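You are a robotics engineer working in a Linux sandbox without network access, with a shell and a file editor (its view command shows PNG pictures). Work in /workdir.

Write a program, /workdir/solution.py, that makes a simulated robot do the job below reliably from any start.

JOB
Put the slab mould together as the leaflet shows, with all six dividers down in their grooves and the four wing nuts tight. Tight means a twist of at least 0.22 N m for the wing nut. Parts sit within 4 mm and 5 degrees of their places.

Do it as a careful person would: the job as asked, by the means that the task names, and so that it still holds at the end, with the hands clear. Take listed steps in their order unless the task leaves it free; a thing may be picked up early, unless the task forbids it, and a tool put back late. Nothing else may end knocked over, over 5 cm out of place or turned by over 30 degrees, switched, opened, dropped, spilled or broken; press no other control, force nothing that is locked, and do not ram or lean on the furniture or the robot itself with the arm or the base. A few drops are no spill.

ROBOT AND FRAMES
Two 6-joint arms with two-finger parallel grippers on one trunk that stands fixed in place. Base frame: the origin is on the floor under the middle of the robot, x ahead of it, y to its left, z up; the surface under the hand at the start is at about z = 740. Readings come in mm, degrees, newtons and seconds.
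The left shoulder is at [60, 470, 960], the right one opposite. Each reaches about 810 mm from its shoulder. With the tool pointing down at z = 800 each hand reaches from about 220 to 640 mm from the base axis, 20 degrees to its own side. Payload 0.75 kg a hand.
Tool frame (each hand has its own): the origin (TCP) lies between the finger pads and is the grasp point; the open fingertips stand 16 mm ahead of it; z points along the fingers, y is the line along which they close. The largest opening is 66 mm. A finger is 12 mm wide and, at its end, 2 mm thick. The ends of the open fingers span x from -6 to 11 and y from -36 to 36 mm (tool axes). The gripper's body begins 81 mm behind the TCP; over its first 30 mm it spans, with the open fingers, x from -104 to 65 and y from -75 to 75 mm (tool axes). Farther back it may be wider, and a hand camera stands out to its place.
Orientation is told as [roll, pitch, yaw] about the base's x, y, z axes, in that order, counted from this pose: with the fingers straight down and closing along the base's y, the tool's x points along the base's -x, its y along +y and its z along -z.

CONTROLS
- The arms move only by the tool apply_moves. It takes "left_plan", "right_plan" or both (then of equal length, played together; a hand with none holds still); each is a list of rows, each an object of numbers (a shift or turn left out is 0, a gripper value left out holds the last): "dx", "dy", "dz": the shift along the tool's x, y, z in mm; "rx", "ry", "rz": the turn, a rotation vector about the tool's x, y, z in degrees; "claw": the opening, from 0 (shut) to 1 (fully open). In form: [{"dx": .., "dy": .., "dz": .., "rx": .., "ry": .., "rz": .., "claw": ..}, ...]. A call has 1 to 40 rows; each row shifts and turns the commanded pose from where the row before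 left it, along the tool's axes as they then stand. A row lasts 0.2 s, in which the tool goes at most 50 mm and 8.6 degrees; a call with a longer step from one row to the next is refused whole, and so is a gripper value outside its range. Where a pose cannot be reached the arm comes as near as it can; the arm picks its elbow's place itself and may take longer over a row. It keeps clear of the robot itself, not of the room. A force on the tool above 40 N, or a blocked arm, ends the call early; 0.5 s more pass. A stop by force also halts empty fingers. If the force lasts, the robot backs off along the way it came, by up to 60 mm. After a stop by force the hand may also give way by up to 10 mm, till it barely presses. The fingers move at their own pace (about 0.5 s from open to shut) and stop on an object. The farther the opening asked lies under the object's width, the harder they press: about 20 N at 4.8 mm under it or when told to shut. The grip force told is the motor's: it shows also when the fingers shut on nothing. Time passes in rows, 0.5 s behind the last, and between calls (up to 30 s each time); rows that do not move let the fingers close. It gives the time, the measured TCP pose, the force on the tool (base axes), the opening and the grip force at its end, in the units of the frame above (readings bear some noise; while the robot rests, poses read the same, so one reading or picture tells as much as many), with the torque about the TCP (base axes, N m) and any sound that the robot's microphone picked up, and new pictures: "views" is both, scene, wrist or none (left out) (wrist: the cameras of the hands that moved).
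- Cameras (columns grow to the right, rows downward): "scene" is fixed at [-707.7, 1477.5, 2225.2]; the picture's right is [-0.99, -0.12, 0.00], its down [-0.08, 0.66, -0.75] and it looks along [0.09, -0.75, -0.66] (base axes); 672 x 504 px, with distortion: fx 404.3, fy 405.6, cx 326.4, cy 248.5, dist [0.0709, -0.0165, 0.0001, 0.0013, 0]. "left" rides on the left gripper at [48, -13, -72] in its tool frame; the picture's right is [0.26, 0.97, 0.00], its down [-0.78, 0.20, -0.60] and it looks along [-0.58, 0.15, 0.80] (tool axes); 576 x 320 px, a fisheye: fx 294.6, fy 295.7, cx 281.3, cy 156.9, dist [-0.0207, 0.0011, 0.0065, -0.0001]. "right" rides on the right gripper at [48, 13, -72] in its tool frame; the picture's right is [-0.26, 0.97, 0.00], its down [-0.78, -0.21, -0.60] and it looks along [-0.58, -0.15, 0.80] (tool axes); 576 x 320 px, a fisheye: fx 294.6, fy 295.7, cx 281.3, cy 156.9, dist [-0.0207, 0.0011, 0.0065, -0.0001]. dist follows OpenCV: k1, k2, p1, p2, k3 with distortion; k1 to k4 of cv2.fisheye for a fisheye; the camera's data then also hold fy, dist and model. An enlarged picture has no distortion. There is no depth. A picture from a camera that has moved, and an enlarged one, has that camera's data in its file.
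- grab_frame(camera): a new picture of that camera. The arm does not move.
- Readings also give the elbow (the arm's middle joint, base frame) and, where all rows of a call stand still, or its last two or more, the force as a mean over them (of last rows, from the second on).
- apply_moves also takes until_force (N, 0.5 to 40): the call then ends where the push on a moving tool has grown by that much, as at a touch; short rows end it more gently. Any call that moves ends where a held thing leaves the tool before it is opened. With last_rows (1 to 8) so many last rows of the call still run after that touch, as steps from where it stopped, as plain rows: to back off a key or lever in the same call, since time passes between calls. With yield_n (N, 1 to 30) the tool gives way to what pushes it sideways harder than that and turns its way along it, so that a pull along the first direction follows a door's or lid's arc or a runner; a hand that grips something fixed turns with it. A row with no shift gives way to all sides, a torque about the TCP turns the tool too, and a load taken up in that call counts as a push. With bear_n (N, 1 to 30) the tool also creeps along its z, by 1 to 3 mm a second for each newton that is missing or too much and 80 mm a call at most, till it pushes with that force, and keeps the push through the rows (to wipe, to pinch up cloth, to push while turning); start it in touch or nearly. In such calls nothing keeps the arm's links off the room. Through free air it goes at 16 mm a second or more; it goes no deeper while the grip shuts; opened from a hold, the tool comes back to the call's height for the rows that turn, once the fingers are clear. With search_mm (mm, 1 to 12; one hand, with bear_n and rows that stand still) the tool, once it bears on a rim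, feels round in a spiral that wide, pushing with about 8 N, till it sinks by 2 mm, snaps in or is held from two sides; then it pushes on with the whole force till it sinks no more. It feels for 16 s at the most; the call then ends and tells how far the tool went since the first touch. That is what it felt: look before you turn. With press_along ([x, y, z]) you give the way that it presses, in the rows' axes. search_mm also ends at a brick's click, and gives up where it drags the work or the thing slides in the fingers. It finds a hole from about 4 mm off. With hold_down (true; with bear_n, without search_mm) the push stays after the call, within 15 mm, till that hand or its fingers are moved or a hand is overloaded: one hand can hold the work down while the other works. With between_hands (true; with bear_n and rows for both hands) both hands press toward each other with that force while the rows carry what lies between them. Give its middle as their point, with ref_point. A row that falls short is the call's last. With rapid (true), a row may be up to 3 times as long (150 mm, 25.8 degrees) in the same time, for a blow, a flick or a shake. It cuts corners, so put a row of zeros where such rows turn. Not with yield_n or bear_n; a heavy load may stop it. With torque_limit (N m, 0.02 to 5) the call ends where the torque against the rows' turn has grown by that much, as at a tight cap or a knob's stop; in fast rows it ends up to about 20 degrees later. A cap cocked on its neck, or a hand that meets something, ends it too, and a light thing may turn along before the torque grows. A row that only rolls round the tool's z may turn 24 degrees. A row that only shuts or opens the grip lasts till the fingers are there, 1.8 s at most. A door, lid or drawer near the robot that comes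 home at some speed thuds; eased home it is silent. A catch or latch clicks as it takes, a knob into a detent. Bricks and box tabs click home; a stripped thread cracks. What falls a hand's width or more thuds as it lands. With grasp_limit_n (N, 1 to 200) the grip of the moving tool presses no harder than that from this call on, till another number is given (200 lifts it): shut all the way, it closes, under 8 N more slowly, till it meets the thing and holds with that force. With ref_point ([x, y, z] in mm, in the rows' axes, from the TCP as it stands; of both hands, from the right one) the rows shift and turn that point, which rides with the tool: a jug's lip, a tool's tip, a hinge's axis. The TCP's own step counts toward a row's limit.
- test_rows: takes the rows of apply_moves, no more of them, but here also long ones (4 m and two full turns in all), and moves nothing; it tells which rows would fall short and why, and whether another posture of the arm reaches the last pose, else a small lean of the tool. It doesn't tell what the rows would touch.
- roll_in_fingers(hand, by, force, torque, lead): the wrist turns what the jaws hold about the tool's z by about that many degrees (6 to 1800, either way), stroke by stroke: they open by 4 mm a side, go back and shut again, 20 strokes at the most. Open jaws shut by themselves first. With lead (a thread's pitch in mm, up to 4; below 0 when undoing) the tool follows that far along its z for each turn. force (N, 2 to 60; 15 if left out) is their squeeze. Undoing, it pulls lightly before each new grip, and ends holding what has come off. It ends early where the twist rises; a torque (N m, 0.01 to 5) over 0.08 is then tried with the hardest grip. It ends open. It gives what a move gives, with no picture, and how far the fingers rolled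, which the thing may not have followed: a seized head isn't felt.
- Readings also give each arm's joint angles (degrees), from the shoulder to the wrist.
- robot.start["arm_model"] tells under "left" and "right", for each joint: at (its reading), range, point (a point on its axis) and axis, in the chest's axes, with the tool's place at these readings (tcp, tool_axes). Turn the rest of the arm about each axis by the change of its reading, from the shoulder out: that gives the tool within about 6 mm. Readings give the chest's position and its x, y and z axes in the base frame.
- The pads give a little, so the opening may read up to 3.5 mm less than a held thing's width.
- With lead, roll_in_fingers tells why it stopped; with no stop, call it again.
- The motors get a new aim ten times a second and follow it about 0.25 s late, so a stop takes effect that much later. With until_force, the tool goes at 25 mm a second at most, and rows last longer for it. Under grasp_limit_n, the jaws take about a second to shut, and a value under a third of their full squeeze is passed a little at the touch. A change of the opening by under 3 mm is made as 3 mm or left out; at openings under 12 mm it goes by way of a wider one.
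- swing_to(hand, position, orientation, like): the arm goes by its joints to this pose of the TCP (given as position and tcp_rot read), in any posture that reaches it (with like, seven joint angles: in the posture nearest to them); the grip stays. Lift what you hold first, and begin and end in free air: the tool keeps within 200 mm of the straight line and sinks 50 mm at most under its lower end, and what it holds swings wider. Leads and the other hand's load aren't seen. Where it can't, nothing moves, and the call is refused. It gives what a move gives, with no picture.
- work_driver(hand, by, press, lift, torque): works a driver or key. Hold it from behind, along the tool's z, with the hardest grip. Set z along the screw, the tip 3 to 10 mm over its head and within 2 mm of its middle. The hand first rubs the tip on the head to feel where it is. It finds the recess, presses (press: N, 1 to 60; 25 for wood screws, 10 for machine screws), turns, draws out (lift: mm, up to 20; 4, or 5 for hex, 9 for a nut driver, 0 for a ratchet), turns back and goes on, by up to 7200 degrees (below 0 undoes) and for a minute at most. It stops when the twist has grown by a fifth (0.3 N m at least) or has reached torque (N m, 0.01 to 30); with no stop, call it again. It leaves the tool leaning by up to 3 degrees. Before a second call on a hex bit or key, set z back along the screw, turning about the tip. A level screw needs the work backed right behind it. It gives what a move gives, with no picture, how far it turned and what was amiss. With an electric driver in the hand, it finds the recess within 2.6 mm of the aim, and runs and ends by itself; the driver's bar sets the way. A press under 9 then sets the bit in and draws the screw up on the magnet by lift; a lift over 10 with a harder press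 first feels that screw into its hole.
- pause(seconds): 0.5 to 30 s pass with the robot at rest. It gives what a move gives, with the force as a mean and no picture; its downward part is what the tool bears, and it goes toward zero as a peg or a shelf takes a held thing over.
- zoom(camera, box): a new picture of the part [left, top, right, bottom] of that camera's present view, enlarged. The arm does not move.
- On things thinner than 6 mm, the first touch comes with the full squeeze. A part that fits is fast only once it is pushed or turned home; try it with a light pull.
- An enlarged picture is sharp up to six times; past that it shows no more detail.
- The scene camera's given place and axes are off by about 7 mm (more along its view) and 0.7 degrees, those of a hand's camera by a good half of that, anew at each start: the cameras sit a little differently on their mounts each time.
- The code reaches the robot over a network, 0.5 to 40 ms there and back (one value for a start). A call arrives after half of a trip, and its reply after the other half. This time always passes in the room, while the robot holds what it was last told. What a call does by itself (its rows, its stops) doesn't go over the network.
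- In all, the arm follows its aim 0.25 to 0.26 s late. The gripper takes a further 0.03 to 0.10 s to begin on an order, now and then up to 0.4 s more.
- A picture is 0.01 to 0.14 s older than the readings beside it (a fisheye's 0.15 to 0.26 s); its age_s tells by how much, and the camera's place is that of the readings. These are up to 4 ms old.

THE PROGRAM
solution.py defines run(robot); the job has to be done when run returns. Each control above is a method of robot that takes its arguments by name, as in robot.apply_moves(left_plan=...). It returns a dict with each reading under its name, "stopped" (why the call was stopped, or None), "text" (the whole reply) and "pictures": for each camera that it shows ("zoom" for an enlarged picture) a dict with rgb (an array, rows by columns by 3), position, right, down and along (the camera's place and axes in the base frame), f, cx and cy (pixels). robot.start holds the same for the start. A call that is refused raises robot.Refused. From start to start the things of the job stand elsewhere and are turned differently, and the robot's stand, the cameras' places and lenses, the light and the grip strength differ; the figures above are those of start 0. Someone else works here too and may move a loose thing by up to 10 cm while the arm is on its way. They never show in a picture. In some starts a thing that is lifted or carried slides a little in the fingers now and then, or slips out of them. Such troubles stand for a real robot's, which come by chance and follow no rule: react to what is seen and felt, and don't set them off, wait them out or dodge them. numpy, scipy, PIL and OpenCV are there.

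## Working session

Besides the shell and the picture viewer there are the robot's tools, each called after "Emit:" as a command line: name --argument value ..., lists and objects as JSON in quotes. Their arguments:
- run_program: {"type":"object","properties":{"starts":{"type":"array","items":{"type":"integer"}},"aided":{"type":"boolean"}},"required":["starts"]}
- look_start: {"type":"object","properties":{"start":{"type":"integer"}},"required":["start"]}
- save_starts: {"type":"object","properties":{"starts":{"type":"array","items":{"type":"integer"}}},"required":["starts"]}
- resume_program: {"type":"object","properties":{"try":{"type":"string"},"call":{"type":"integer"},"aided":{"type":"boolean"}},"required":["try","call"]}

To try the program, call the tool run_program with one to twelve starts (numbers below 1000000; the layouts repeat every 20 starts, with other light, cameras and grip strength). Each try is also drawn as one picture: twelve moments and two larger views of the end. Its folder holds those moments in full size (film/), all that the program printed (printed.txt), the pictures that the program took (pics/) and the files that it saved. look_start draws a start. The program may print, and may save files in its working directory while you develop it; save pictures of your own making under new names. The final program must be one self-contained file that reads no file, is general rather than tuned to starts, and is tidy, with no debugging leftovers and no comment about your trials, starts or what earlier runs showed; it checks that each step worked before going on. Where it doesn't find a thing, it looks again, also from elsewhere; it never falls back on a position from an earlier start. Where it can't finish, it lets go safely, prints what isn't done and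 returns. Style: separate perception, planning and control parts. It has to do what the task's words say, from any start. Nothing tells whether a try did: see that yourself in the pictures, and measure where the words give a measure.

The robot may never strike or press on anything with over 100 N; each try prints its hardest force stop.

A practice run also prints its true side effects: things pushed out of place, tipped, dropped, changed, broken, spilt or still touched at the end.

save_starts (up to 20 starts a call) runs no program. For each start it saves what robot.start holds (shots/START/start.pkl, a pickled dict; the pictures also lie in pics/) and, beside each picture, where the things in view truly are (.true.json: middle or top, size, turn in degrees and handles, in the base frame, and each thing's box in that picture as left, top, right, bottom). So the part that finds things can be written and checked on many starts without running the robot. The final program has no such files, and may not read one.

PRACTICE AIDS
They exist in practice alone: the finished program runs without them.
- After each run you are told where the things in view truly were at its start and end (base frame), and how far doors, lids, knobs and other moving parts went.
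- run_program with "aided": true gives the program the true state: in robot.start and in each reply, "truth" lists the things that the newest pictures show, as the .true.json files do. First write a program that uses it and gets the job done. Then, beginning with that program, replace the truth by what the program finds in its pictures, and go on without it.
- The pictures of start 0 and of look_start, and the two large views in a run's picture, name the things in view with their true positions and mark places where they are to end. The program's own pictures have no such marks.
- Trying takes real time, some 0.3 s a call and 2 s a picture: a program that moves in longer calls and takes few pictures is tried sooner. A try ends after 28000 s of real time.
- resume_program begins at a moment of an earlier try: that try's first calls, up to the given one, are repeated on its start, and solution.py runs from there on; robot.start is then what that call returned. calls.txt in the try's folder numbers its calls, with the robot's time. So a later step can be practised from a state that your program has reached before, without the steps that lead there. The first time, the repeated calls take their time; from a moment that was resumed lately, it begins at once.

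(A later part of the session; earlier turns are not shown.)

```bash
cd /workdir; cat src/f_find.py src/g_nuts.py src/k_plan.py
```

```text
# ----------------------------------------------------------------------------
# Perception: finding things whose place is not known
# ----------------------------------------------------------------------------

WORK_LOW, WORK_HIGH = np.array([120.0, -700.0]), np.array([900.0, 900.0])


def ramp(value, zero, one):
    return np.clip((value - zero) / (one - zero), 0, 1)


def finger_mask(belief, view):
    """True where the camera's own fingers fill the picture."""
    hand, mask = view.camera.split()[0], np.zeros(view.rgb.shape[:2], np.uint8)
    back = inv(belief.bodies[view.camera].local)
    for sign in (-1, 1):
        points = np.r_[FINGER_POINTS, [(x, y, -70) for x in (-30, 0, 30) for y in (5, 45)]]
        pixels = view.project(apply(back, (points + (0, belief.gap[hand] / 2, 0)) * (1, sign, 1)))
        cv2.fillConvexPoly(mask, cv2.convexHull(np.clip(pixels, -9999, 9999).astype(np.int32)), 1)
    return cv2.dilate(mask, np.ones((9, 9), np.uint8)) > 0


class Plan:
    """A view redrawn as seen from straight above, its tones counted from the table's. Rows run along x."""

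    def __init__(self, belief, view, height, pitch):
        self.pitch = pitch
        x, y = np.meshgrid(*(np.arange(a, b, pitch) for a, b in zip(WORK_LOW, WORK_HIGH)), indexing="ij")
        self.points = np.stack([x, y, np.full_like(x, height)], -1)
        local = apply(inv(belief.pose(view.camera)), self.points)
        pixels = view.project(local)
        hidden = view.read(pixels, finger_mask(belief, view).astype(np.float32)) > 0.1
        self.valid = view.inside(pixels) & (local[..., 2] > 0.45 * norm(local)) & ~hidden
        self.tones = view.read(pixels, cv2.GaussianBlur(view.tones, (0, 0), max(pitch / 4, 0.6)))
        self.tones -= self.table_tone(self.tones[self.valid & (x > 330) & (x < 720) & (np.abs(y - 130) < 560)])

    @staticmethod
    def table_tone(samples):
        """The commonest tone that is about grey."""
        samples = samples[(np.abs(samples[:, 2] - 0.05) < 0.25) & (np.abs(samples[:, 1] + 0.05) < 0.2)][::7]
        if len(samples) < 20:
            return TABLE_TONE
        trials = samples[::len(samples) // 100 + 1]
        near = norm((samples - trials[:, None]) / (0.25, 0.06, 0.06)) < 1
        return np.median(samples[near[near.sum(1).argmax()]], 0)

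    def wood(self):
        return ramp(self.tones[..., 2], -0.08, -0.2)

    def blue(self):
        return ramp(self.tones[..., 2], 0.07, 0.18)


def board_candidates(plan, kind, count):
    """The likeliest poses, up to a half turn, of the base or a holder: wood inside an outline and none around."""
    half = MESHES[kind].high[:2]
    wood = plan.wood()
    inner = ndimage.grey_closing(np.maximum(wood, plan.blue()), 5)
    inner, outer = (np.float32(np.where(plan.valid, image, unseen)) for image, unseen in ((inner, 0.55), (wood, 0.4)))
    span = np.arange(-42, 43) * plan.pitch
    grid = np.stack(np.meshgrid(span, span, indexing="ij"), -1)
    yaws, scores = np.arange(0, 180, 4), []
    for yaw in yaws:
        beyond = (np.abs(grid @ rot_z(yaw)[:2, :2]) - half).max(-1)
        masks = [np.float32(mask / mask.sum()) for mask in (beyond < 0, (beyond < 0) & (beyond > -22),
                                                            (beyond > 3) & (beyond < 22))]
        scores.append(cv2.filter2D(inner, -1, masks[0] + masks[1]) - cv2.filter2D(outer, -1, 1.4 * masks[2]))
    best, turn = np.max(scores, 0), np.argmax(scores, 0)
    peaks = np.argwhere((best == ndimage.maximum_filter(best, 13)) & (best > 0.7))
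    peaks = sorted(map(tuple, peaks), key=lambda peak: -best[peak])[:count]
    return [planar(*plan.points[peak][:2], TABLE_Z, yaws[turn[peak]]) for peak in peaks]


def family(belief, name):
    """A body and all that rides with it."""
    return [name] + [member for child in belief.children(name) for member in family(belief, child)]


def showing(fit, names):
    """How many edge points of these bodies are in view, and the share of them that is found."""
    counts = np.array([fit.seen.get(name, (0, 0.0)) for name in names])
    return counts[:, 0].sum(), counts[:, 0] @ counts[:, 1] / max(counts[:, 0].sum(), 1)


def amiss(fit, board):
    """Whether much of a board should be in view and little of it is."""
    count, share = showing(fit, family(fit.belief, board))
    return count > 60 and share < 0.3


def find_board(belief, view, kind):
    """Search a view for the base or a holder with its contents: the best fit, on a copy of the belief, or None."""
    plan, trials = Plan(belief, view, TABLE_Z + 16, 5.0), []
    others = [belief.pose(name) for name in SLOTS if name != kind and name in belief.visible()]
    for T in board_candidates(plan, kind, 3 + len(others)):
        if any(norm((T - other)[:2, 3]) < 190 for other in others):
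            continue
        turns = range(0, 360, 90 if kind == "divider holder" else 180)
        if kind == "base":
            turns = [180 * round(wrap(yaw_of(belief.pose(kind)) - yaw_of(T)) / 180) if kind in belief.bodies else 0]
        for turn in turns:
            twin = belief.copy()
            twin.put_as_seen(kind, kind, T @ rot_z(turn), view.camera, (9, 9, 0, 0, 0, 3))
            for index, (part, x, y) in enumerate(SLOTS[kind]):
                name = f"{part} #{index}"
                if name not in belief.bodies or belief.bodies[name].parent == kind:
                    twin.put(name, part, kind, shift(x, y, HOLDER_FLOOR), (0.8, 0.5, 0, 0.6, 0, 0.25))
            fit = Fit(twin, [view], tries=150)
            count, share = showing(fit, family(twin, kind))
            if count > 50 and share > 0.55:
                trials.append((share - 0.002 * fit.surprise, fit))
    return max(trials, key=lambda trial: trial[0], default=(0, None))[1]


def table_front(belief, view):
    """The x of the table's near edge: the first step in tone on the way from the base towards the robot."""
    plan = Plan(belief, view, TABLE_Z, 3.0)
    bare = plan.valid & ~ndimage.binary_dilation(plan.tones[..., 2] < -0.3, iterations=4)
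    bare &= np.abs(plan.points[..., 1] - 150) < 400
    bare, xs = bare[3:] & bare[:-3], plan.points[1:-2, 0, 0] + 1.5
    step = ndimage.maximum_filter1d(norm((plan.tones[3:] - plan.tones[:-3]) / (0.2, 0.06, 0.06)), 3, axis=0)
    edge = ((bare & (step > 1)).sum(1) > 0.55 * bare.sum(1) + 10) & (xs < belief.pose("base")[0, 3] - 130)
    return max(xs[edge].max(initial=0) - 6, ROBOT_FRONT + 9)
# ----------------------------------------------------------------------------
# Perception: finding nuts, upright or fallen
# ----------------------------------------------------------------------------

LEVELS = TABLE_Z + np.array([0.0, HOLDER_FLOOR, BASE_SIZE[2], MOULD_TOP])
NUT_PIECES = [np.array([(x, y, z) for x, y in circle(0, 0, HUB_RADIUS) for z in (0, HUB_HEIGHT)])] + [
    np.array([(sign * x, y * WING_THICKNESS / 2, z) for x, z in WING for y in (-1, 1)]) for sign in (-1, 1)]
NUT_POINTS = np.concatenate(NUT_PIECES)


def nuts_of(belief):
    return [name for name in belief.visible() if belief.bodies[name].kind == "nut"]


def middle_of(belief, name):
    return apply(belief.pose(name), belief.bodies[name].mesh.centre)


def floor_heights(belief, points):
    """The height of what lies under each of these points, nuts and hands aside."""
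    placed = [(belief.bodies[name].mesh, belief.pose(name)) for name in belief.visible()
              if belief.carrier(name) is None and belief.bodies[name].kind != "nut"]
    top = np.r_[np.mean(points, 0)[:2], 2e4]
    rays = unit(np.asarray(points) - top)
    return np.maximum(top[2] + cast(top, rays, placed)[0] * rays[:, 2], TABLE_Z)


def nut_likeness(tone):
    """High where a tone is dark and not that of wood."""
    return 0.8 * tone[..., 2] - tone[..., 0]


def dark_spots(belief, view):
    """Points on the sight lines to dark grey patches of a nut's size, each with its contrast."""
    plan = Plan(belief, view, TABLE_Z + 18, 2.0)
    bright, blue, valid = plan.tones[..., 0], plan.tones[..., 2], np.float32(plan.valid)
    like = ramp(bright, -0.1, -0.55) * ramp(blue, -0.5, -0.28) * ramp(blue, 0.3, 0.15) * valid
    x, y = np.meshgrid(*[np.arange(-18, 19) * plan.pitch] * 2)
    radius, sector = np.hypot(x, y), (np.arctan2(y, x) / RAD + 180) // 45 % 8

    def mean(mask, unseen):
        kernel = np.float32(mask / mask.sum())
        seen = cv2.filter2D(valid, -1, kernel)
        return np.where(seen > 0.6, cv2.filter2D(like, -1, kernel) / np.maximum(seen, 0.6), unseen)

    core = mean(radius < 11, -9)
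    around = np.sort([mean((radius > 26) & (radius < 35) & (sector == k), 0) for k in range(8)], 0)[-3]
    score = (core - around) * (plan.points[..., 0] > belief.front - 10)
    labels, count = ndimage.label((score == ndimage.maximum_filter(score, 19)) & (score > 0.35))
    return [(score[peak], plan.points[peak]) for peak in ndimage.maximum_position(score, labels, range(1, count + 1))]


def behind_known_nut(belief, view, spot):
    eye = belief.pose(view.camera)[:3, 3]
    return any(norm(np.cross(middle_of(belief, name) - eye, unit(spot - eye))) < 17 for name in nuts_of(belief))


def resting_poses():
    """The ways that a nut rests on a floor, with its middle over the origin, and how sure each is."""
    upright, loose = (1.5, 1.5, 0.3, 0.3, 0.3, 6), (3, 3, 3, 9, 9, 12)
    for yaw in range(0, 180, 15):
        yield rot_z(yaw), upright
        yield planar(0, 0, 2 * NUT_MIDDLE[2], yaw) @ rot_x(180), loose
    for yaw, roll in itertools.product(range(0, 360, 15), (-22, 0, 22)):
        yield planar(0, 0, HUB_RADIUS, yaw) @ rot_x(90) @ rot_z(roll) @ shift(*-NUT_MIDDLE), loose


def nut_guesses(belief, view, spot):
    """Poses (score, pose, spread) of a nut near a sight line, scored by how well its outline shows."""
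    camera = belief.pose(view.camera)
    eye, back = camera[:3, 3], inv(camera)
    scale = min(1.6 * norm(spot - eye) / view.focal[0], 1)
    like = cv2.resize(nut_likeness(view.tones), None, fx=scale, fy=scale, interpolation=cv2.INTER_AREA)

    def slopes(image):
        return np.dstack(np.gradient(cv2.GaussianBlur(image, (0, 0), 1.2)))

    seen = slopes(like)
    seen = np.pad(seen / (norm(seen)[..., None] + 0.04), ((70, 70), (70, 70), (0, 0)))
    for level in LEVELS:
        point = eye + (spot - eye) * (level + 11 - eye[2]) / (spot[2] - eye[2])
        if np.abs(floor_heights(belief, [(*xy, level) for xy in circle(*point[:2], 9, 8)]) - level).min() > 2:
            continue
        centre = np.round(view.project(apply(back, point)) * scale).astype(int)
        window = seen[max(centre[1], 0):centre[1] + 141, max(centre[0], 0):centre[0] + 141]
        if window.shape[:2] != (141, 141):
            continue
        moves = [view.project(apply(back, point + d)) - view.project(apply(back, point)) for d in np.eye(3)[:2]]
        for rest, spread in resting_poses():
            T, mask = shift(*point[:2], level) @ rest, np.zeros((95, 95), np.uint8)
            for piece in NUT_PIECES:
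                pixels = (view.project(apply(back @ T, piece)) + 0.5) * scale - 0.5 - centre + 47
                cv2.fillConvexPoly(mask, cv2.convexHull(np.int32(pixels * 16)), 255, cv2.LINE_AA, 4)
            outline = slopes(np.float32(mask))
            _, score, _, where = cv2.minMaxLoc(cv2.matchTemplate(window, outline, cv2.TM_CCORR))
            offset = np.linalg.solve(np.transpose(moves) * scale, np.subtract(where, 23))
            yield score / norm(outline).sum(), shift(*offset) @ T, spread


def nut_candidates(belief, view, target):
    """Points on the sight lines to what may be nuts around a target, the likeliest first."""
    rated = [(contrast, max((guess[0] for guess in nut_guesses(belief, view, spot)), default=0), spot)
             for contrast, spot in dark_spots(belief, view)
             if norm((spot - target)[:2]) < 230 and not behind_known_nut(belief, view, spot)]
    return [spot for _, outline, spot in sorted(rated, key=lambda r: -r[0] - 3 * r[1]) if outline > 0.42]


def find_nut(belief, view, spot, name):
    """Search an enlarged view for a nut near a point: the best fit, on a copy of the belief, or None."""
    trials, tried = [], []
    for score, T, spread in sorted(nut_guesses(belief, view, spot), key=lambda guess: -guess[0]):
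        if len(tried) == 6 or score < 0.3:
            break
        if any(angle_between(T[:3, 2], U[:3, 2]) < 20 and abs(T[:3, 0] @ U[:3, 0]) > 0.95 and norm((T - U)[:3, 3]) < 7
               for U in tried):
            continue
        tried.append(T)
        twin = belief.copy()
        twin.put_as_seen(name, "nut", T, view.camera, np.zeros(6))
        twin.loosen(name, spread, NUT_MIDDLE)
        fit = Fit(twin, [view], [name])
        count, share = showing(fit, [name])
        if count > 30 and share > 0.55:
            trials.append((share - 0.003 * fit.surprise + 0.05 * (tilt_of(T) < 1), fit))
    return max(trials, key=lambda trial: trial[0], default=(0, None))[1]
# ----------------------------------------------------------------------------
# Planning: reach, clearance and routes
# ----------------------------------------------------------------------------

STRETCH_LIMIT = 598.0
ROBOT_FRONT, ROBOT_TOP = 186.0, 835.0


def box_points(low, high, pitch):
    """Points over the faces of a box."""
    grid = np.array(list(itertools.product(*(np.linspace(a, b, int((b - a) / pitch) + 2) for a, b in zip(low, high)))))
    return grid[(np.isclose(grid, low) | np.isclose(grid, high)).any(1)]


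def finger_points():
    sections, points = np.array(FINGER)[::-1], []
    for z in (17.0, 12, 6, 0, -7, -14, -21, -28, -38, -48, -58):
        x0, x1, y0, y1 = (np.interp(z, sections[:, 0], column) for column in sections[:, 1:].T)
        points += [(x, y, z) for x in np.linspace(x0, x1, 3 if z > -20 else 4) for y in (y0, y1)]
    return np.array(points)


FINGER_POINTS = finger_points()
PALM_POINTS = np.concatenate([box_points(*np.transpose(box), 26) for box in PALM])
HAND_BOXES = np.array(PALM + [((-17, 17), (-35, 35), (-28, 16)), ((-28, 33), (-42, 42), (-76, -28))], float)


def hand_points(gap):
    finger = FINGER_POINTS + (0, gap / 2, 0)
    return np.r_[finger, finger * (1, -1, 1), PALM_POINTS]


def body_points(mesh, pitch=16):
    return np.concatenate([box_points(low, high, pitch) for low, high in mesh.solids])


class Room:
    """What stands in the way, as boxes."""

    def __init__(self, belief, leave=()):
        names = [name for name in belief.visible() if name not in leave and belief.carrier(name) is None]
        placed = [(inv(belief.pose(name)), box) for name in names for box in belief.bodies[name].mesh.solids]
        placed = placed or [(shift(z=-TABLE_Z), np.array([(200, -600, 0), (800, 600, 2 * STUD_TOP)]))]
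        self.turns = np.array([T[:3, :3] for T, _ in placed])
        self.shifts = np.array([T[:3, 3] - box.mean(0) for T, box in placed])
        self.halves = np.array([(box[1] - box[0]) / 2 for _, box in placed])
        self.centres = -np.einsum("nji,nj->ni", self.turns, self.shifts)
        self.tops = self.centres[:, 2] + (np.abs(self.turns[:, :, 2]) * self.halves).sum(1)
        self.back = belief.back

    def clearance(self, points, table=True):
        """The least distance from these points to anything; below zero inside it."""
        x, z = points[:, 0], points[:, 2]
        least = min(np.maximum(x - ROBOT_FRONT, z - ROBOT_TOP).min(), (self.back + 0.4 * (z - TABLE_Z) - x).min(), 40.0)
        if table:
            least = min(least, z.min() - TABLE_Z)
        points = points[z < self.tops.max() + 40]
        if len(points):
            near = norm(np.maximum(np.abs(self.centres - (points.min(0) + points.max(0)) / 2)
                                   - np.ptp(points, axis=0) / 2, 0)) < norm(self.halves) + 40
            if near.any():
                d = np.abs(points @ self.turns[near].transpose(0, 2, 1) + self.shifts[near, None]) - self.halves[near, None]
                least = min(least, (norm(np.maximum(d, 0)) + np.minimum(d.max(-1), 0)).min())
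        return least


def ease(belief, hand, T):
    """How well a pose lies within the arm's reach and ranges (mm or degrees); below zero outside."""
    arm = belief.arms[hand]
    spare = STRETCH_LIMIT - arm.stretch(T)
    if spare < 0:
        return spare
    q = belief.readings_for(hand, T)
    return min(spare, 2 * (np.minimum(q - arm.low, arm.high - q).min() - 4), 2 * (q[4] - 12), 2 * (60 - q[1]) + 10)


def pulled_in(arm, T, limit=601.0):
    """The pose itself, or the nearest one at that height with the wrist within reach."""
    wrist = T[:3, 3] - arm.tool * T[:3, 2] - arm.shoulder
    allowed = np.sqrt(max(limit ** 2 - wrist[2] ** 2, 0))
    return shift(*-unit(wrist[:2]) * max(norm(wrist[:2]) - allowed, 0)) @ T


def route(belief, hand, start, end, points, floor):
    """Readings from start to the pose end that keep the hand's points above the height floor on the way."""
    arm = belief.arms[hand]

    def lifted(T, share=1.0):
        return pulled_in(arm, shift(z=share * max(floor - apply(T, points)[:, 2].min(), 0)) @ T)

    begin = arm.forward(belief.true_joints(hand, start))
    ends = [arm.inverse(lifted(T)) for T in (begin, end)]
    poses = [lifted(begin, share) for share in (0.33, 0.67)]
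    poses += [lifted(arm.forward(q)) for q in np.linspace(*ends, int(np.abs(ends[1] - ends[0]).max() / 5) + 2)]
    poses += [lifted(end, share) for share in (0.67, 0.33, 0)]
    return unwound([start] + [belief.readings_for(hand, T) for T in poses])


def unwound(path):
    path = np.array(path)
    path[:, 5] = np.unwrap(path[:, 5], period=360)
    return path


def viewpoint(belief, hand, target, distance, heading=None, leans=range(-28, 25, 4)):
    """A pose from which the hand's camera sees a point from a distance, at the first lean that is handy."""
    spot = apply(belief.bodies[hand + " camera"].local, distance * unit((0, -0.1, 1)))
    if heading is None:
        heading = bearing(belief.arms[hand].shoulder, target)
    poses = [tool_pose(target, heading, lean) @ shift(*-spot) for lean in leans]
    spares = [min(ease(belief, hand, T), 20, apply(T, PALM_POINTS)[:, 0].min() - 150) for T in poses]
    return poses[int(np.argmax(spares))]


def hands_apart(first, second, gap=30.0):
    """The least distance between two hands at these poses."""
    points, least = hand_points(gap), np.inf
    for T in (inv(first) @ second, inv(second) @ first):
        d = np.abs(apply(T, points)[:, None] - HAND_BOXES.mean(2)) - np.ptp(HAND_BOXES, axis=2) / 2
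        least = min(least, (norm(np.maximum(d, 0)) + np.minimum(d.max(-1), 0)).min())
    return least


def arm_balls(belief, hand, q, load):
    """Balls (x, y, z, radius) that cover the forearm, the hand and points on what it holds."""
    frames = belief.arms[hand].frames(belief.true_joints(hand, q))
    forearm = np.linspace(frames[2][:3, 3], frames[3][:3, 3], 4)
    return np.r_[np.c_[forearm, np.full(4, 50)], [(*apply(frames[5], (-15, 0, -110)), 105), (*frames[5][:3, 3], 45)],
                 np.c_[apply(frames[5], load), np.full(len(load), 20)]]


def balls_apart(first, second):
    return (norm(first[:, None, :3] - second[:, :3]) - first[:, None, 3] - second[:, 3]).min()
```

```bash
cd /workdir; cat src/l_grips.py src/l_haul.py src/l_nuts.py
```

```text
# ----------------------------------------------------------------------------
# Planning: where the parts go and how they are held
# ----------------------------------------------------------------------------

PAD = np.array([3.0, 0.0, 11.0])
OPENING = {"side": 38.0, "end": 30.0, "long": 22.0, "short": 22.0}
PASSING_COST, HAND_SPACING = 30.0, 16.0
GRIP_DEPTH = {"side": 19.0, "end": 15.0, "long": 13.0, "short": 13.0}

# Each seat: the kind of part, its pose on the base, and the seats whose grooves hold it.
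SEATS = {
    "side -": ("side", planar(0, -STUD_V, BASE_SIZE[2], 0), ()),
    "side +": ("side", planar(0, STUD_V, BASE_SIZE[2], 180), ()),
    "end -": ("end", planar(-END_U, 0, BASE_SIZE[2], -90), ("side -", "side +")),
    "end +": ("end", planar(END_U, 0, BASE_SIZE[2], 90), ("side -", "side +")),
    **{f"long {k}": ("long", planar(0, v, BASE_SIZE[2], 0), ("end -", "end +")) for k, v in enumerate((-LONG_V, LONG_V))},
    **{f"short {k}": ("short", planar(u, 0, BASE_SIZE[2], 90), ("side -", "side +")) for k, u in enumerate(SHORT_U)},
}


def seat_pose(belief, seat, filled):
    """A seat in the world, following the grooves of the walls as they really stand."""
    kind, local, walls = SEATS[seat]
    base = belief.pose("base")
    if not walls:
        return base @ local
    misses = []
    for wall in walls:
        nominal = SEATS[wall][1]
        groove = nominal[:3, 3] + ((local[:3, 3] - nominal[:3, 3]) @ nominal[:3, 0]) * nominal[:3, 0] + HEIGHT * UP
        misses.append(apply(inv(base @ local) @ belief.pose(filled[wall]) @ inv(nominal), groove))
    middle, span = (misses[0] + misses[1]) / 2, misses[1] - misses[0]
    return base @ local @ planar(middle[0], middle[1], 0, np.arctan(span[1] / span[0]) / RAD)


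def seat_turns(kind):
    """A divider fits either way round."""
    return (np.eye(4), rot_z(180)) if kind in ("long", "short") else (np.eye(4),)


def entry_height(kind):
    """How far above its seat a part first meets the studs or grooves."""
    return STUD_TOP - BASE_SIZE[2] if kind == "side" else HEIGHT


def plate_grip(kind, along, heading, lean):
    """The tool's pose in the part's frame."""
    return tool_pose((along, 0, HEIGHT - GRIP_DEPTH[kind]), heading, lean) @ shift(*-PAD)


def grip_choices(kind):
    """Grips (strain, pose in the part's frame) to seat a part with, the mildest first."""
    places = {"side": (0, 8, 16), "end": (0, 12, 30, 45), "long": (0, 8, 42, 50), "short": (0, 12, 46)}[kind]
    choices = [(0.4 * abs(lean) + 0.012 * lean ** 2 + 0.3 * abs(along) + 0.01 * along ** 2, along, heading, lean)
               for along in {sign * x for x in places for sign in (-1, 1)}
               for heading in (0, 180) for lean in range(-32, 37, 4)]
    return [(strain, plate_grip(kind, *grip)) for strain, *grip in sorted(choices)]


def passing_grips(kind):
    """Grips (strain, pose) near a part's end and leaning outward, which leave room for the other hand."""
    along = {"side": 60, "end": 72, "long": 92, "short": 76}[kind]
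    return [(0.4 * lean, plate_grip(kind, side * along, heading, -lean * side * (-1 if heading else 1)))
            for lean in range(8, 45, 4) for side in (-1, 1) for heading in (0, 180)]


def access(belief, room, hand, T, gap, rises):
    """How unhandy it is to work at a pose and at these heights above it; inf where it can't be done."""
    spare = np.inf
    for rise in rises:
        spare = min(spare, ease(belief, hand, shift(z=rise) @ T))
        if spare < 0:
            return np.inf
    clear = room.clearance(apply(T, hand_points(gap)))
    return np.inf if clear < 2.5 else 0.7 * max(22 - spare, 0) + 2 * max(6 - clear, 0)


class Carry:
    """How a part gets into its seat: who holds it where, which way round it goes, and who fetches it."""

    def __init__(self, cost=np.inf, name=None, hand=None, grip=None, turn=None, giver_grip=None, meeting=None):
        self.cost, self.name, self.hand, self.grip, self.turn = cost, name, hand, grip, turn
        self.giver_grip, self.meeting = giver_grip, meeting


def seating_cost(belief, room, hand, kind, seat, grip):
    """The cost of seating a part with a grip, and the better way round for it."""
    return min(((access(belief, room, hand, seat @ turn @ grip, THICKNESS[kind] + 10, (0, entry_height(kind) + 14)), turn)
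                for turn in seat_turns(kind)), key=lambda option: option[0])


def meeting_place(belief, kind, grips):
    """A pose in the air for a part at which both hands reach their grips on it, or None."""
    corners = [(x * LENGTH[kind] / 2, 0, 0) for x in (-1, 1)]
    yaw = 90 if grips["left"][0, 3] > grips["right"][0, 3] else -90
    middle = (grips["left"] + grips["right"])[:3, 3] / 2
    best = (0, None)
    for x, y, turn, pitch in itertools.product((300, 340), (0, -40, 40), range(-45, 46, 15), (0, -12, 12)):
        T = planar(x, y, 0, yaw + turn) @ rot_y(pitch) @ shift(*-middle)
        T = shift(z=TABLE_Z + STUD_TOP + 30 - apply(T, corners)[:, 2].min()) @ T
        poses = [(hand, shift(z=rise) @ T @ grip) for hand, grip in grips.items() for rise in (0, 55)]
        spare = min(min(ease(belief, *pose) for pose in poses), 30) - 0.03 * abs(turn) - 0.2 * abs(pitch)
        best = max(best, (spare, T), key=lambda option: option[0])
    return best[1]


def plan_carry(belief, names, seat):
    """The best way to bring one of these parts to a seat, with one hand or by way of the other."""
    kind, best = belief.bodies[names[0]].kind, Carry()
    rooms, room = {name: Room(belief, [name]) for name in names}, Room(belief, names)

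    def taking(name, hand, grip):
        return access(belief, rooms[name], hand, belief.pose(name) @ grip, OPENING[kind], (0, 45))

    seatings = []
    for (strain, grip), hand in itertools.product(grip_choices(kind), HANDS):
        if strain < best.cost:
            cost, turn = seating_cost(belief, room, hand, kind, seat, grip)
            if cost < np.inf:
                seatings.append((strain + cost, hand, grip, turn))
                for name in names:
                    best = min(best, Carry(strain + cost + taking(name, hand, grip), name, hand, grip, turn),
                               key=lambda carry: carry.cost)
    if best.cost < PASSING_COST:
        return best
    fetches = [(strain + taking(name, hand, grip), hand, grip, name) for strain, grip in passing_grips(kind)
               for hand in HANDS for name in names]
    pairs = [(PASSING_COST + seating[0] + fetch[0], seating[1:], fetch[2:])
             for seating in sorted(seatings, key=lambda option: option[0])[:60]
             for fetch in fetches if fetch[0] < np.inf and fetch[1] != seating[1]]
    for cost, (hand, grip, turn), (giver_grip, name) in sorted(pairs, key=lambda pair: pair[0]):
        if cost >= best.cost:
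            break
        if min(hands_apart(giver_grip, shift(z=rise) @ grip) for rise in (0, 25, 55)) > HAND_SPACING:
            meeting = meeting_place(belief, kind, {hand: grip, OTHER[hand]: giver_grip})
            if meeting is not None:
                return Carry(cost, name, hand, grip, turn, giver_grip, meeting)
    return best
# ----------------------------------------------------------------------------
# Planning: hauling the base by two studs to where the nuts can be turned
# ----------------------------------------------------------------------------

STUD_GRIP_Z = STUD_TOP - 28.0


def obstacle_outlines(belief):
    """Points around the holders and the nuts."""
    rings = [apply(belief.pose(name), [(x, y, 0) for x, y in rectangle(*MESHES[name].solids[0].T[:2])])[:, :2]
             for name in ("wall holder", "divider holder")]
    return np.concatenate([np.linspace(ring, np.roll(ring, 1, 0), 16, False).reshape(-1, 2) for ring in rings]
                          + [circle(*middle_of(belief, name)[:2], 20, 8) for name in nuts_of(belief)])


def base_clearance(centres, yaw, obstacles):
    d = np.abs((obstacles - centres[:, None]) @ rot_z(yaw)[:2, :2]) - MESHES["base"].high[:2]
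    return (norm(np.maximum(d, 0)) + np.minimum(d.max(-1), 0)).min(1)


def spot_costs(belief, centres, yaw, obstacles):
    """How ill these places suit the base: studs far from both shoulders, things close by, overhang."""
    R = rot_z(yaw)[:2, :2]
    shoulders = np.array([belief.arms[hand].shoulder[:2] for hand in HANDS])
    far = norm((centres[:, None] + np.array(STUDS) @ R.T)[:, :, None] - shoulders).min(2).max(1)
    clear = base_clearance(centres, yaw, obstacles)
    near_edge = centres[:, 0] - np.abs(R[0]) @ MESHES["base"].high[:2]
    overhang = belief.front - near_edge
    return (np.maximum(overhang + 12, 0) + 0.5 * np.maximum(far - 555, 0) + 3 * np.maximum(far - 580, 0)
            + 0.6 * np.maximum(28 - clear, 0) + 3 * np.maximum(14 - clear, 0) + 0.15 * abs(wrap(yaw - 90, 180))
            + 0.06 * centres[:, 0] + 0.03 * np.abs(centres[:, 1] - 30)
            + 3 * np.maximum(ROBOT_FRONT + 69 - near_edge, 0) + 3 * np.maximum(overhang - 55, 0))


def densified(corners):
    """Places (x, y, yaw) in short steps through these corners."""
    return np.concatenate([np.linspace(a, b, int(max(norm(b[:2] - a[:2]) / 8, abs(b[2] - a[2]) / 3)) + 1, False)
                           for a, b in zip(corners, corners[1:])] + [corners[-1:]])


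def plan_haul(belief, tolerance):
    """Places (x, y, yaw) that lead the base to the best spot; None if it stands well enough."""
    T, obstacles = belief.pose("base"), obstacle_outlines(belief)
    now = np.r_[T[:2, 3], yaw_of(T)]
    centres = np.stack(np.meshgrid(np.arange(340, 560, 5.0), now[1] + np.arange(-110, 111, 5.0)), -1).reshape(-1, 2)
    yaws = now[2] + wrap(np.arange(72, 109, 3) - now[2], 180)
    costs = np.array([spot_costs(belief, centres, yaw, obstacles) + 0.02 * abs(yaw - now[2])
                      + 0.01 * norm(centres - now[:2]) for yaw in yaws])
    if spot_costs(belief, now[None, :2], now[2], obstacles)[0] < costs.min() + tolerance:
        return None
    k, n = np.unravel_index(costs.argmin(), costs.shape)
    goal = np.r_[centres[n], yaws[k]]

    def badness(path):
        clear = np.array([base_clearance(place[None, :2], place[2], obstacles)[0] for place in path])
        rear = [place[0] + np.abs(rot_z(place[2])[0, :2]) @ MESHES["base"].high[:2] for place in path]
        return (np.maximum(14 - clear, 0).sum() + np.maximum(np.subtract(rear, belief.back - 8), 0).sum()
                + 0.03 * norm(np.diff(path, axis=0)).sum())

    vias = [(x, y) for x in (goal[0], goal[0] + 25, goal[0] + 50, now[0]) for y in (now[1], *(goal[1] + np.arange(-40, 41, 10)))]
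    paths = [np.array([now, goal])] + [np.array([now, (*via, now[2]), (*via, goal[2]), goal]) for via in vias]
    return min(map(densified, paths), key=badness)


def stud_grip(place, stud, heading, lean):
    return tool_pose(apply(planar(*place[:2], TABLE_Z, place[2]), (*stud, STUD_GRIP_Z)), heading, lean) @ shift(*-PAD)


def plan_stage(belief, path):
    """The longest first part of a path that two hands can haul, and each one's (stud, heading, lean).

    The jaws should close along the way that their stud goes, so that the pull does not rest on friction.
    """
    room = Room(belief, family(belief, "base"))
    count = max(int((np.abs(path[:, 2] - path[0, 2]) < 42).sum()), 2)
    while count >= 2:
        places, options = path[[0, count // 2, count - 1]], {hand: [] for hand in HANDS}
        for hand, stud in itertools.product(HANDS, STUDS):
            track = np.array([stud_grip(place, stud, 0, 0)[:2, 3] for place in path[:count]])
            moves, costs = np.diff(track, axis=0), []
            ahead = bearing(belief.arms[hand].shoulder, track[0])
            for heading, lean in itertools.product(ahead + np.arange(-90, 91, 15), range(0, 37, 6)):
                poses = [stud_grip(place, stud, heading, lean) for place in places]
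                if all(belief.arms[hand].stretch(T) < STRETCH_LIMIT for T in poses):
                    sideways = np.abs(moves @ rot_z(heading)[:2, 0]).sum() / (norm(moves).sum() + 1e-9)
                    cost = 30 * sideways ** 2 + 0.3 * lean + sum(access(belief, room, hand, T, 40, (0, 50)) / 3
                                                                 for T in poses)
                    costs.append((cost, (stud, heading, lean), poses))
            options[hand] += sorted((c for c in costs if c[0] < np.inf), key=lambda option: option[0])[:10]
        for left, right in sorted(itertools.product(*options.values()), key=lambda pair: pair[0][0] + pair[1][0]):
            if left[1][0] != right[1][0] and left[2][0][1, 3] > right[2][0][1, 3] + 60 \
                    and min(hands_apart(A, B, 40) for A, B in zip(left[2], right[2])) > 30:
                return path[:count], {"left": left[1], "right": right[1]}
        count = count * 2 // 3
    return None, None
# ----------------------------------------------------------------------------
# Planning: grips on nuts and places to set them down
# ----------------------------------------------------------------------------

# The ways to hold a nut: the opening before, the least and the largest gap after, the point between the pads.
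NUT_HOLDS = {
    "hub": (38.0, 13.5, 18.0, np.array([0.0, 0.0, 6.0])),
    "wings": (54.0, 35.5, 41.0, np.array([0.0, 0.0, 16.0])),
    "axis": (37.0, 9.0, 19.0, np.array([0.0, 0.0, 7.5])),
}
HUB_GRIP_Z = 17.5
TOPPLING_TILT, RIGHTING_LEAN, SHIFTING_COST = 24, 34, 60


def nut_access(belief, room, hand, T, hold):
    """How unhandy a pose is whose fingertips may come down to the floor; inf where it can't be had."""
    spare = min(ease(belief, hand, shift(z=rise) @ T) for rise in (0, 45))
    if spare < 0:
        return np.inf
    points = hand_points(NUT_HOLDS[hold][0])
    tips, fingers, palm = (room.clearance(apply(T, points[part])) for part in
                           (points[:, 2] > 5, (points[:, 2] < 5) & (points[:, 2] > -60), points[:, 2] < -60))
    if tips < -0.8 or fingers < 1.0 or palm < 5:
        return np.inf
    return 0.7 * max(22 - spare, 0) + 1.2 * max(16 - palm, 0)


def cheapest(options):
    return min(options, key=lambda option: option[0], default=(np.inf, None))


def hub_grip(heading):
    """The tool's pose in the nut's frame, with the fingers on the hub beside the wings."""
    return tool_pose((0, 0, HUB_GRIP_Z), heading) @ shift(x=-1)


def hub_grips():
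    """Grips (strain, pose in the nut's frame) on an upright nut."""
    for heading, skew, rise in itertools.product((0, 180), (0, -12, 12), (0, 2, 4)):
        yield 0.5 * abs(skew) + 3 * rise, shift(z=rise) @ hub_grip(heading + skew)


def pinch(T, hold, across, lean, depth):
    """A grip on a nut at T that closes along a line in the world, and leans about it from the steepest."""
    ahead = unit(across[2] * across - UP)
    tool = shift(*apply(T, NUT_HOLDS[hold][3]))
    tool[:3, :3] = np.c_[np.cross(across, ahead), across, ahead]
    return inv(T) @ tool @ rot_y(lean) @ shift(-PAD[0], 0, -depth)


def wing_grips(T, leans, shares=(1, 0.5, 0), depths=range(3, 14)):
    """Grips across the wing tips of a fallen nut, leaning towards its top."""
    tips = NUT_HOLDS["wings"][3] + np.outer((-1, 1), (WING_SPAN / 2, 0, 0))
    for side, lean, share, depth in itertools.product((-1, 1), leans, shares, depths):
        across = unit(side * T[:3, 0] * (1, 1, share))
        grip = pinch(T, "wings", across, lean * np.sign(np.cross(T[:3, 2], across)[2]), depth)
        shallow = max(apply(inv(grip), tips)[:, 2].max() - 10, 0)
        if shallow < 4.5:
            yield shallow ** 2 + 0.3 * angle_between(across, side * T[:3, 0]), grip


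def axis_grips(T):
    """Grips on a fallen nut's foot and between its wings."""
    for side, lean, depth, aside in itertools.product((-1, 1), range(-24, 25, 8), range(9, 18, 2), (0, -1.5, 1.5)):
        yield (0.2 * abs(lean) + 0.3 * (depth - 9) ** 2 + 5 * abs(aside),
               pinch(T, "axis", side * T[:3, 2], lean, depth) @ shift(x=aside))


def free_spots(belief, hand, name):
    """Spots (cost, point) on a holder's floor that have room for a nut, the best first."""
    room, shoulder = Room(belief, [name]), belief.arms[hand].shoulder
    holder = "wall holder" if hand == "left" else "divider holder"
    grid = (np.linspace(26 - half, half - 26, int(half / 5)) for half in MESHES[holder].high[:2])
    rated, spots = [], []
    for x, y in itertools.product(*grid):
        spot, width = apply(belief.pose(holder), (x, y, HOLDER_FLOOR)), 0
        while width < 54 and room.clearance(np.c_[circle(*spot[:2], width, 14), np.full(14, spot[2] + 9)]) > 6:
            width += 9
        if width > 18:
            rated.append((0.5 * (54 - width) + 0.04 * abs(norm((spot - shoulder)[:2]) - 370), spot))
    for cost, spot in sorted(rated, key=lambda option: option[0]):
        if all(norm(spot - other) > 24 for _, other in spots):
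            spots.append((cost, spot))
    return spots[:12]


def plan_release(belief, hand, name, hold, grip, spots):
    """The cost of letting go of a fallen nut, and the nut's pose for it.

    It is so nearly upright that it falls on its foot; failing that, it lies the way that suits the next grip.
    """
    room, best, options = Room(belief, [name]), (np.inf, None), []
    fingers = hand_points(NUT_HOLDS[hold][2])
    points = np.r_[NUT_POINTS, apply(grip, fingers[fingers[:, 2] > -20])]
    for lean in range(-44, 45, 4):
        turned = tool_pose((0, 0, 0), 0, lean) @ inv(grip)
        tilt, roll = tilt_of(turned), abs(np.arcsin(turned[2, 0])) / RAD
        turned = shift(*-apply(turned, NUT_MIDDLE / 2)[:2], -apply(turned, points)[:, 2].min()) @ turned
        if tilt <= TOPPLING_TILT:
            options.append((0.3 * tilt + 0.02 * tilt ** 2, turned))
        elif abs(tilt - 90) < 15 and roll < 26:
            options.append((SHIFTING_COST + 0.5 * roll + 0.5 * abs(tilt - 90), turned))
    for strain, turned in sorted(options, key=lambda option: option[0]):
        for (cost, spot), heading in itertools.product(spots, range(0, 360, 20)):
            T, cost = planar(*spot, heading) @ turned, cost + strain
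            if cost < best[0] - 2:
                cost += nut_access(belief, room, hand, T @ grip, hold)
            if cost < best[0] - 2 and strain >= SHIFTING_COST:
                cost += min(20, *(nut_access(belief, room, hand, shift(z=1) @ T @ next_grip, "wings")
                                  for _, next_grip in wing_grips(T, [RIGHTING_LEAN], [1], [12])))
            if cost < best[0] - 2:
                best = (cost, T)
    return best


def plan_nut_grip(belief, name, hand):
    """The best way (cost, hold, grip) to take a nut: by its hub, or so that it can be righted, or else shifted."""
    room, T, best = Room(belief, [name]), belief.pose(name), (np.inf, None, None)

    def best_of(hold, grips):
        return cheapest((strain + nut_access(belief, room, hand, T @ grip, hold), grip) for strain, grip in grips)

    if belief.arms[hand].stretch(tool_pose(T[:3, 3], 0)) > STRETCH_LIMIT + 100:
        return best
    if tilt_of(T) < 45:
        cost, grip = best_of("hub", hub_grips())
        return cost, "hub", grip
    spots = free_spots(belief, hand, name)
    for hold, grips in (*(("wings", wing_grips(T, leans)) for leans in ((44, 40), (36, 32), (28, 24))),
                        ("axis", axis_grips(T)), ("wings", wing_grips(T, range(-16, 17, 8)))):
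        cost, grip = best_of(hold, grips)
        if cost + SHIFTING_COST * (hold == "axis") < best[0]:
            best = cheapest([best, (cost + plan_release(belief, hand, name, hold, grip, spots)[0], hold, grip)])
    return best


def plan_staging(belief, name):
    """A pose on top of a side wall at which one hand can leave a nut for the other."""
    base, room = belief.pose("base"), Room(belief, [name])

    def cost(T):
        return sum(min(nut_access(belief, room, hand, T @ hub_grip(heading), "hub")
                       + 0.01 * belief.arms[hand].stretch(T @ hub_grip(heading)) for heading in (0, 180))
                   for hand in HANDS)

    places = [base @ shift(u, side * (STUD_V + 1), MOULD_TOP) for u in range(-92, 93, 23) for side in (-1, 1)]
    best = min(places, key=cost)
    return best if cost(best) < np.inf else None


def screwing_hand(belief, stud):
    """The hand that stands better over a stud."""
    point = apply(belief.pose("base"), (*stud, STUD_TOP + HUB_GRIP_Z))

    def comfort(hand):
        T = tool_pose(point, bearing(belief.arms[hand].shoulder, point))
        return min(ease(belief, hand, T), 30 if hand == "left" else 25)

    return max(HANDS, key=comfort)
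```

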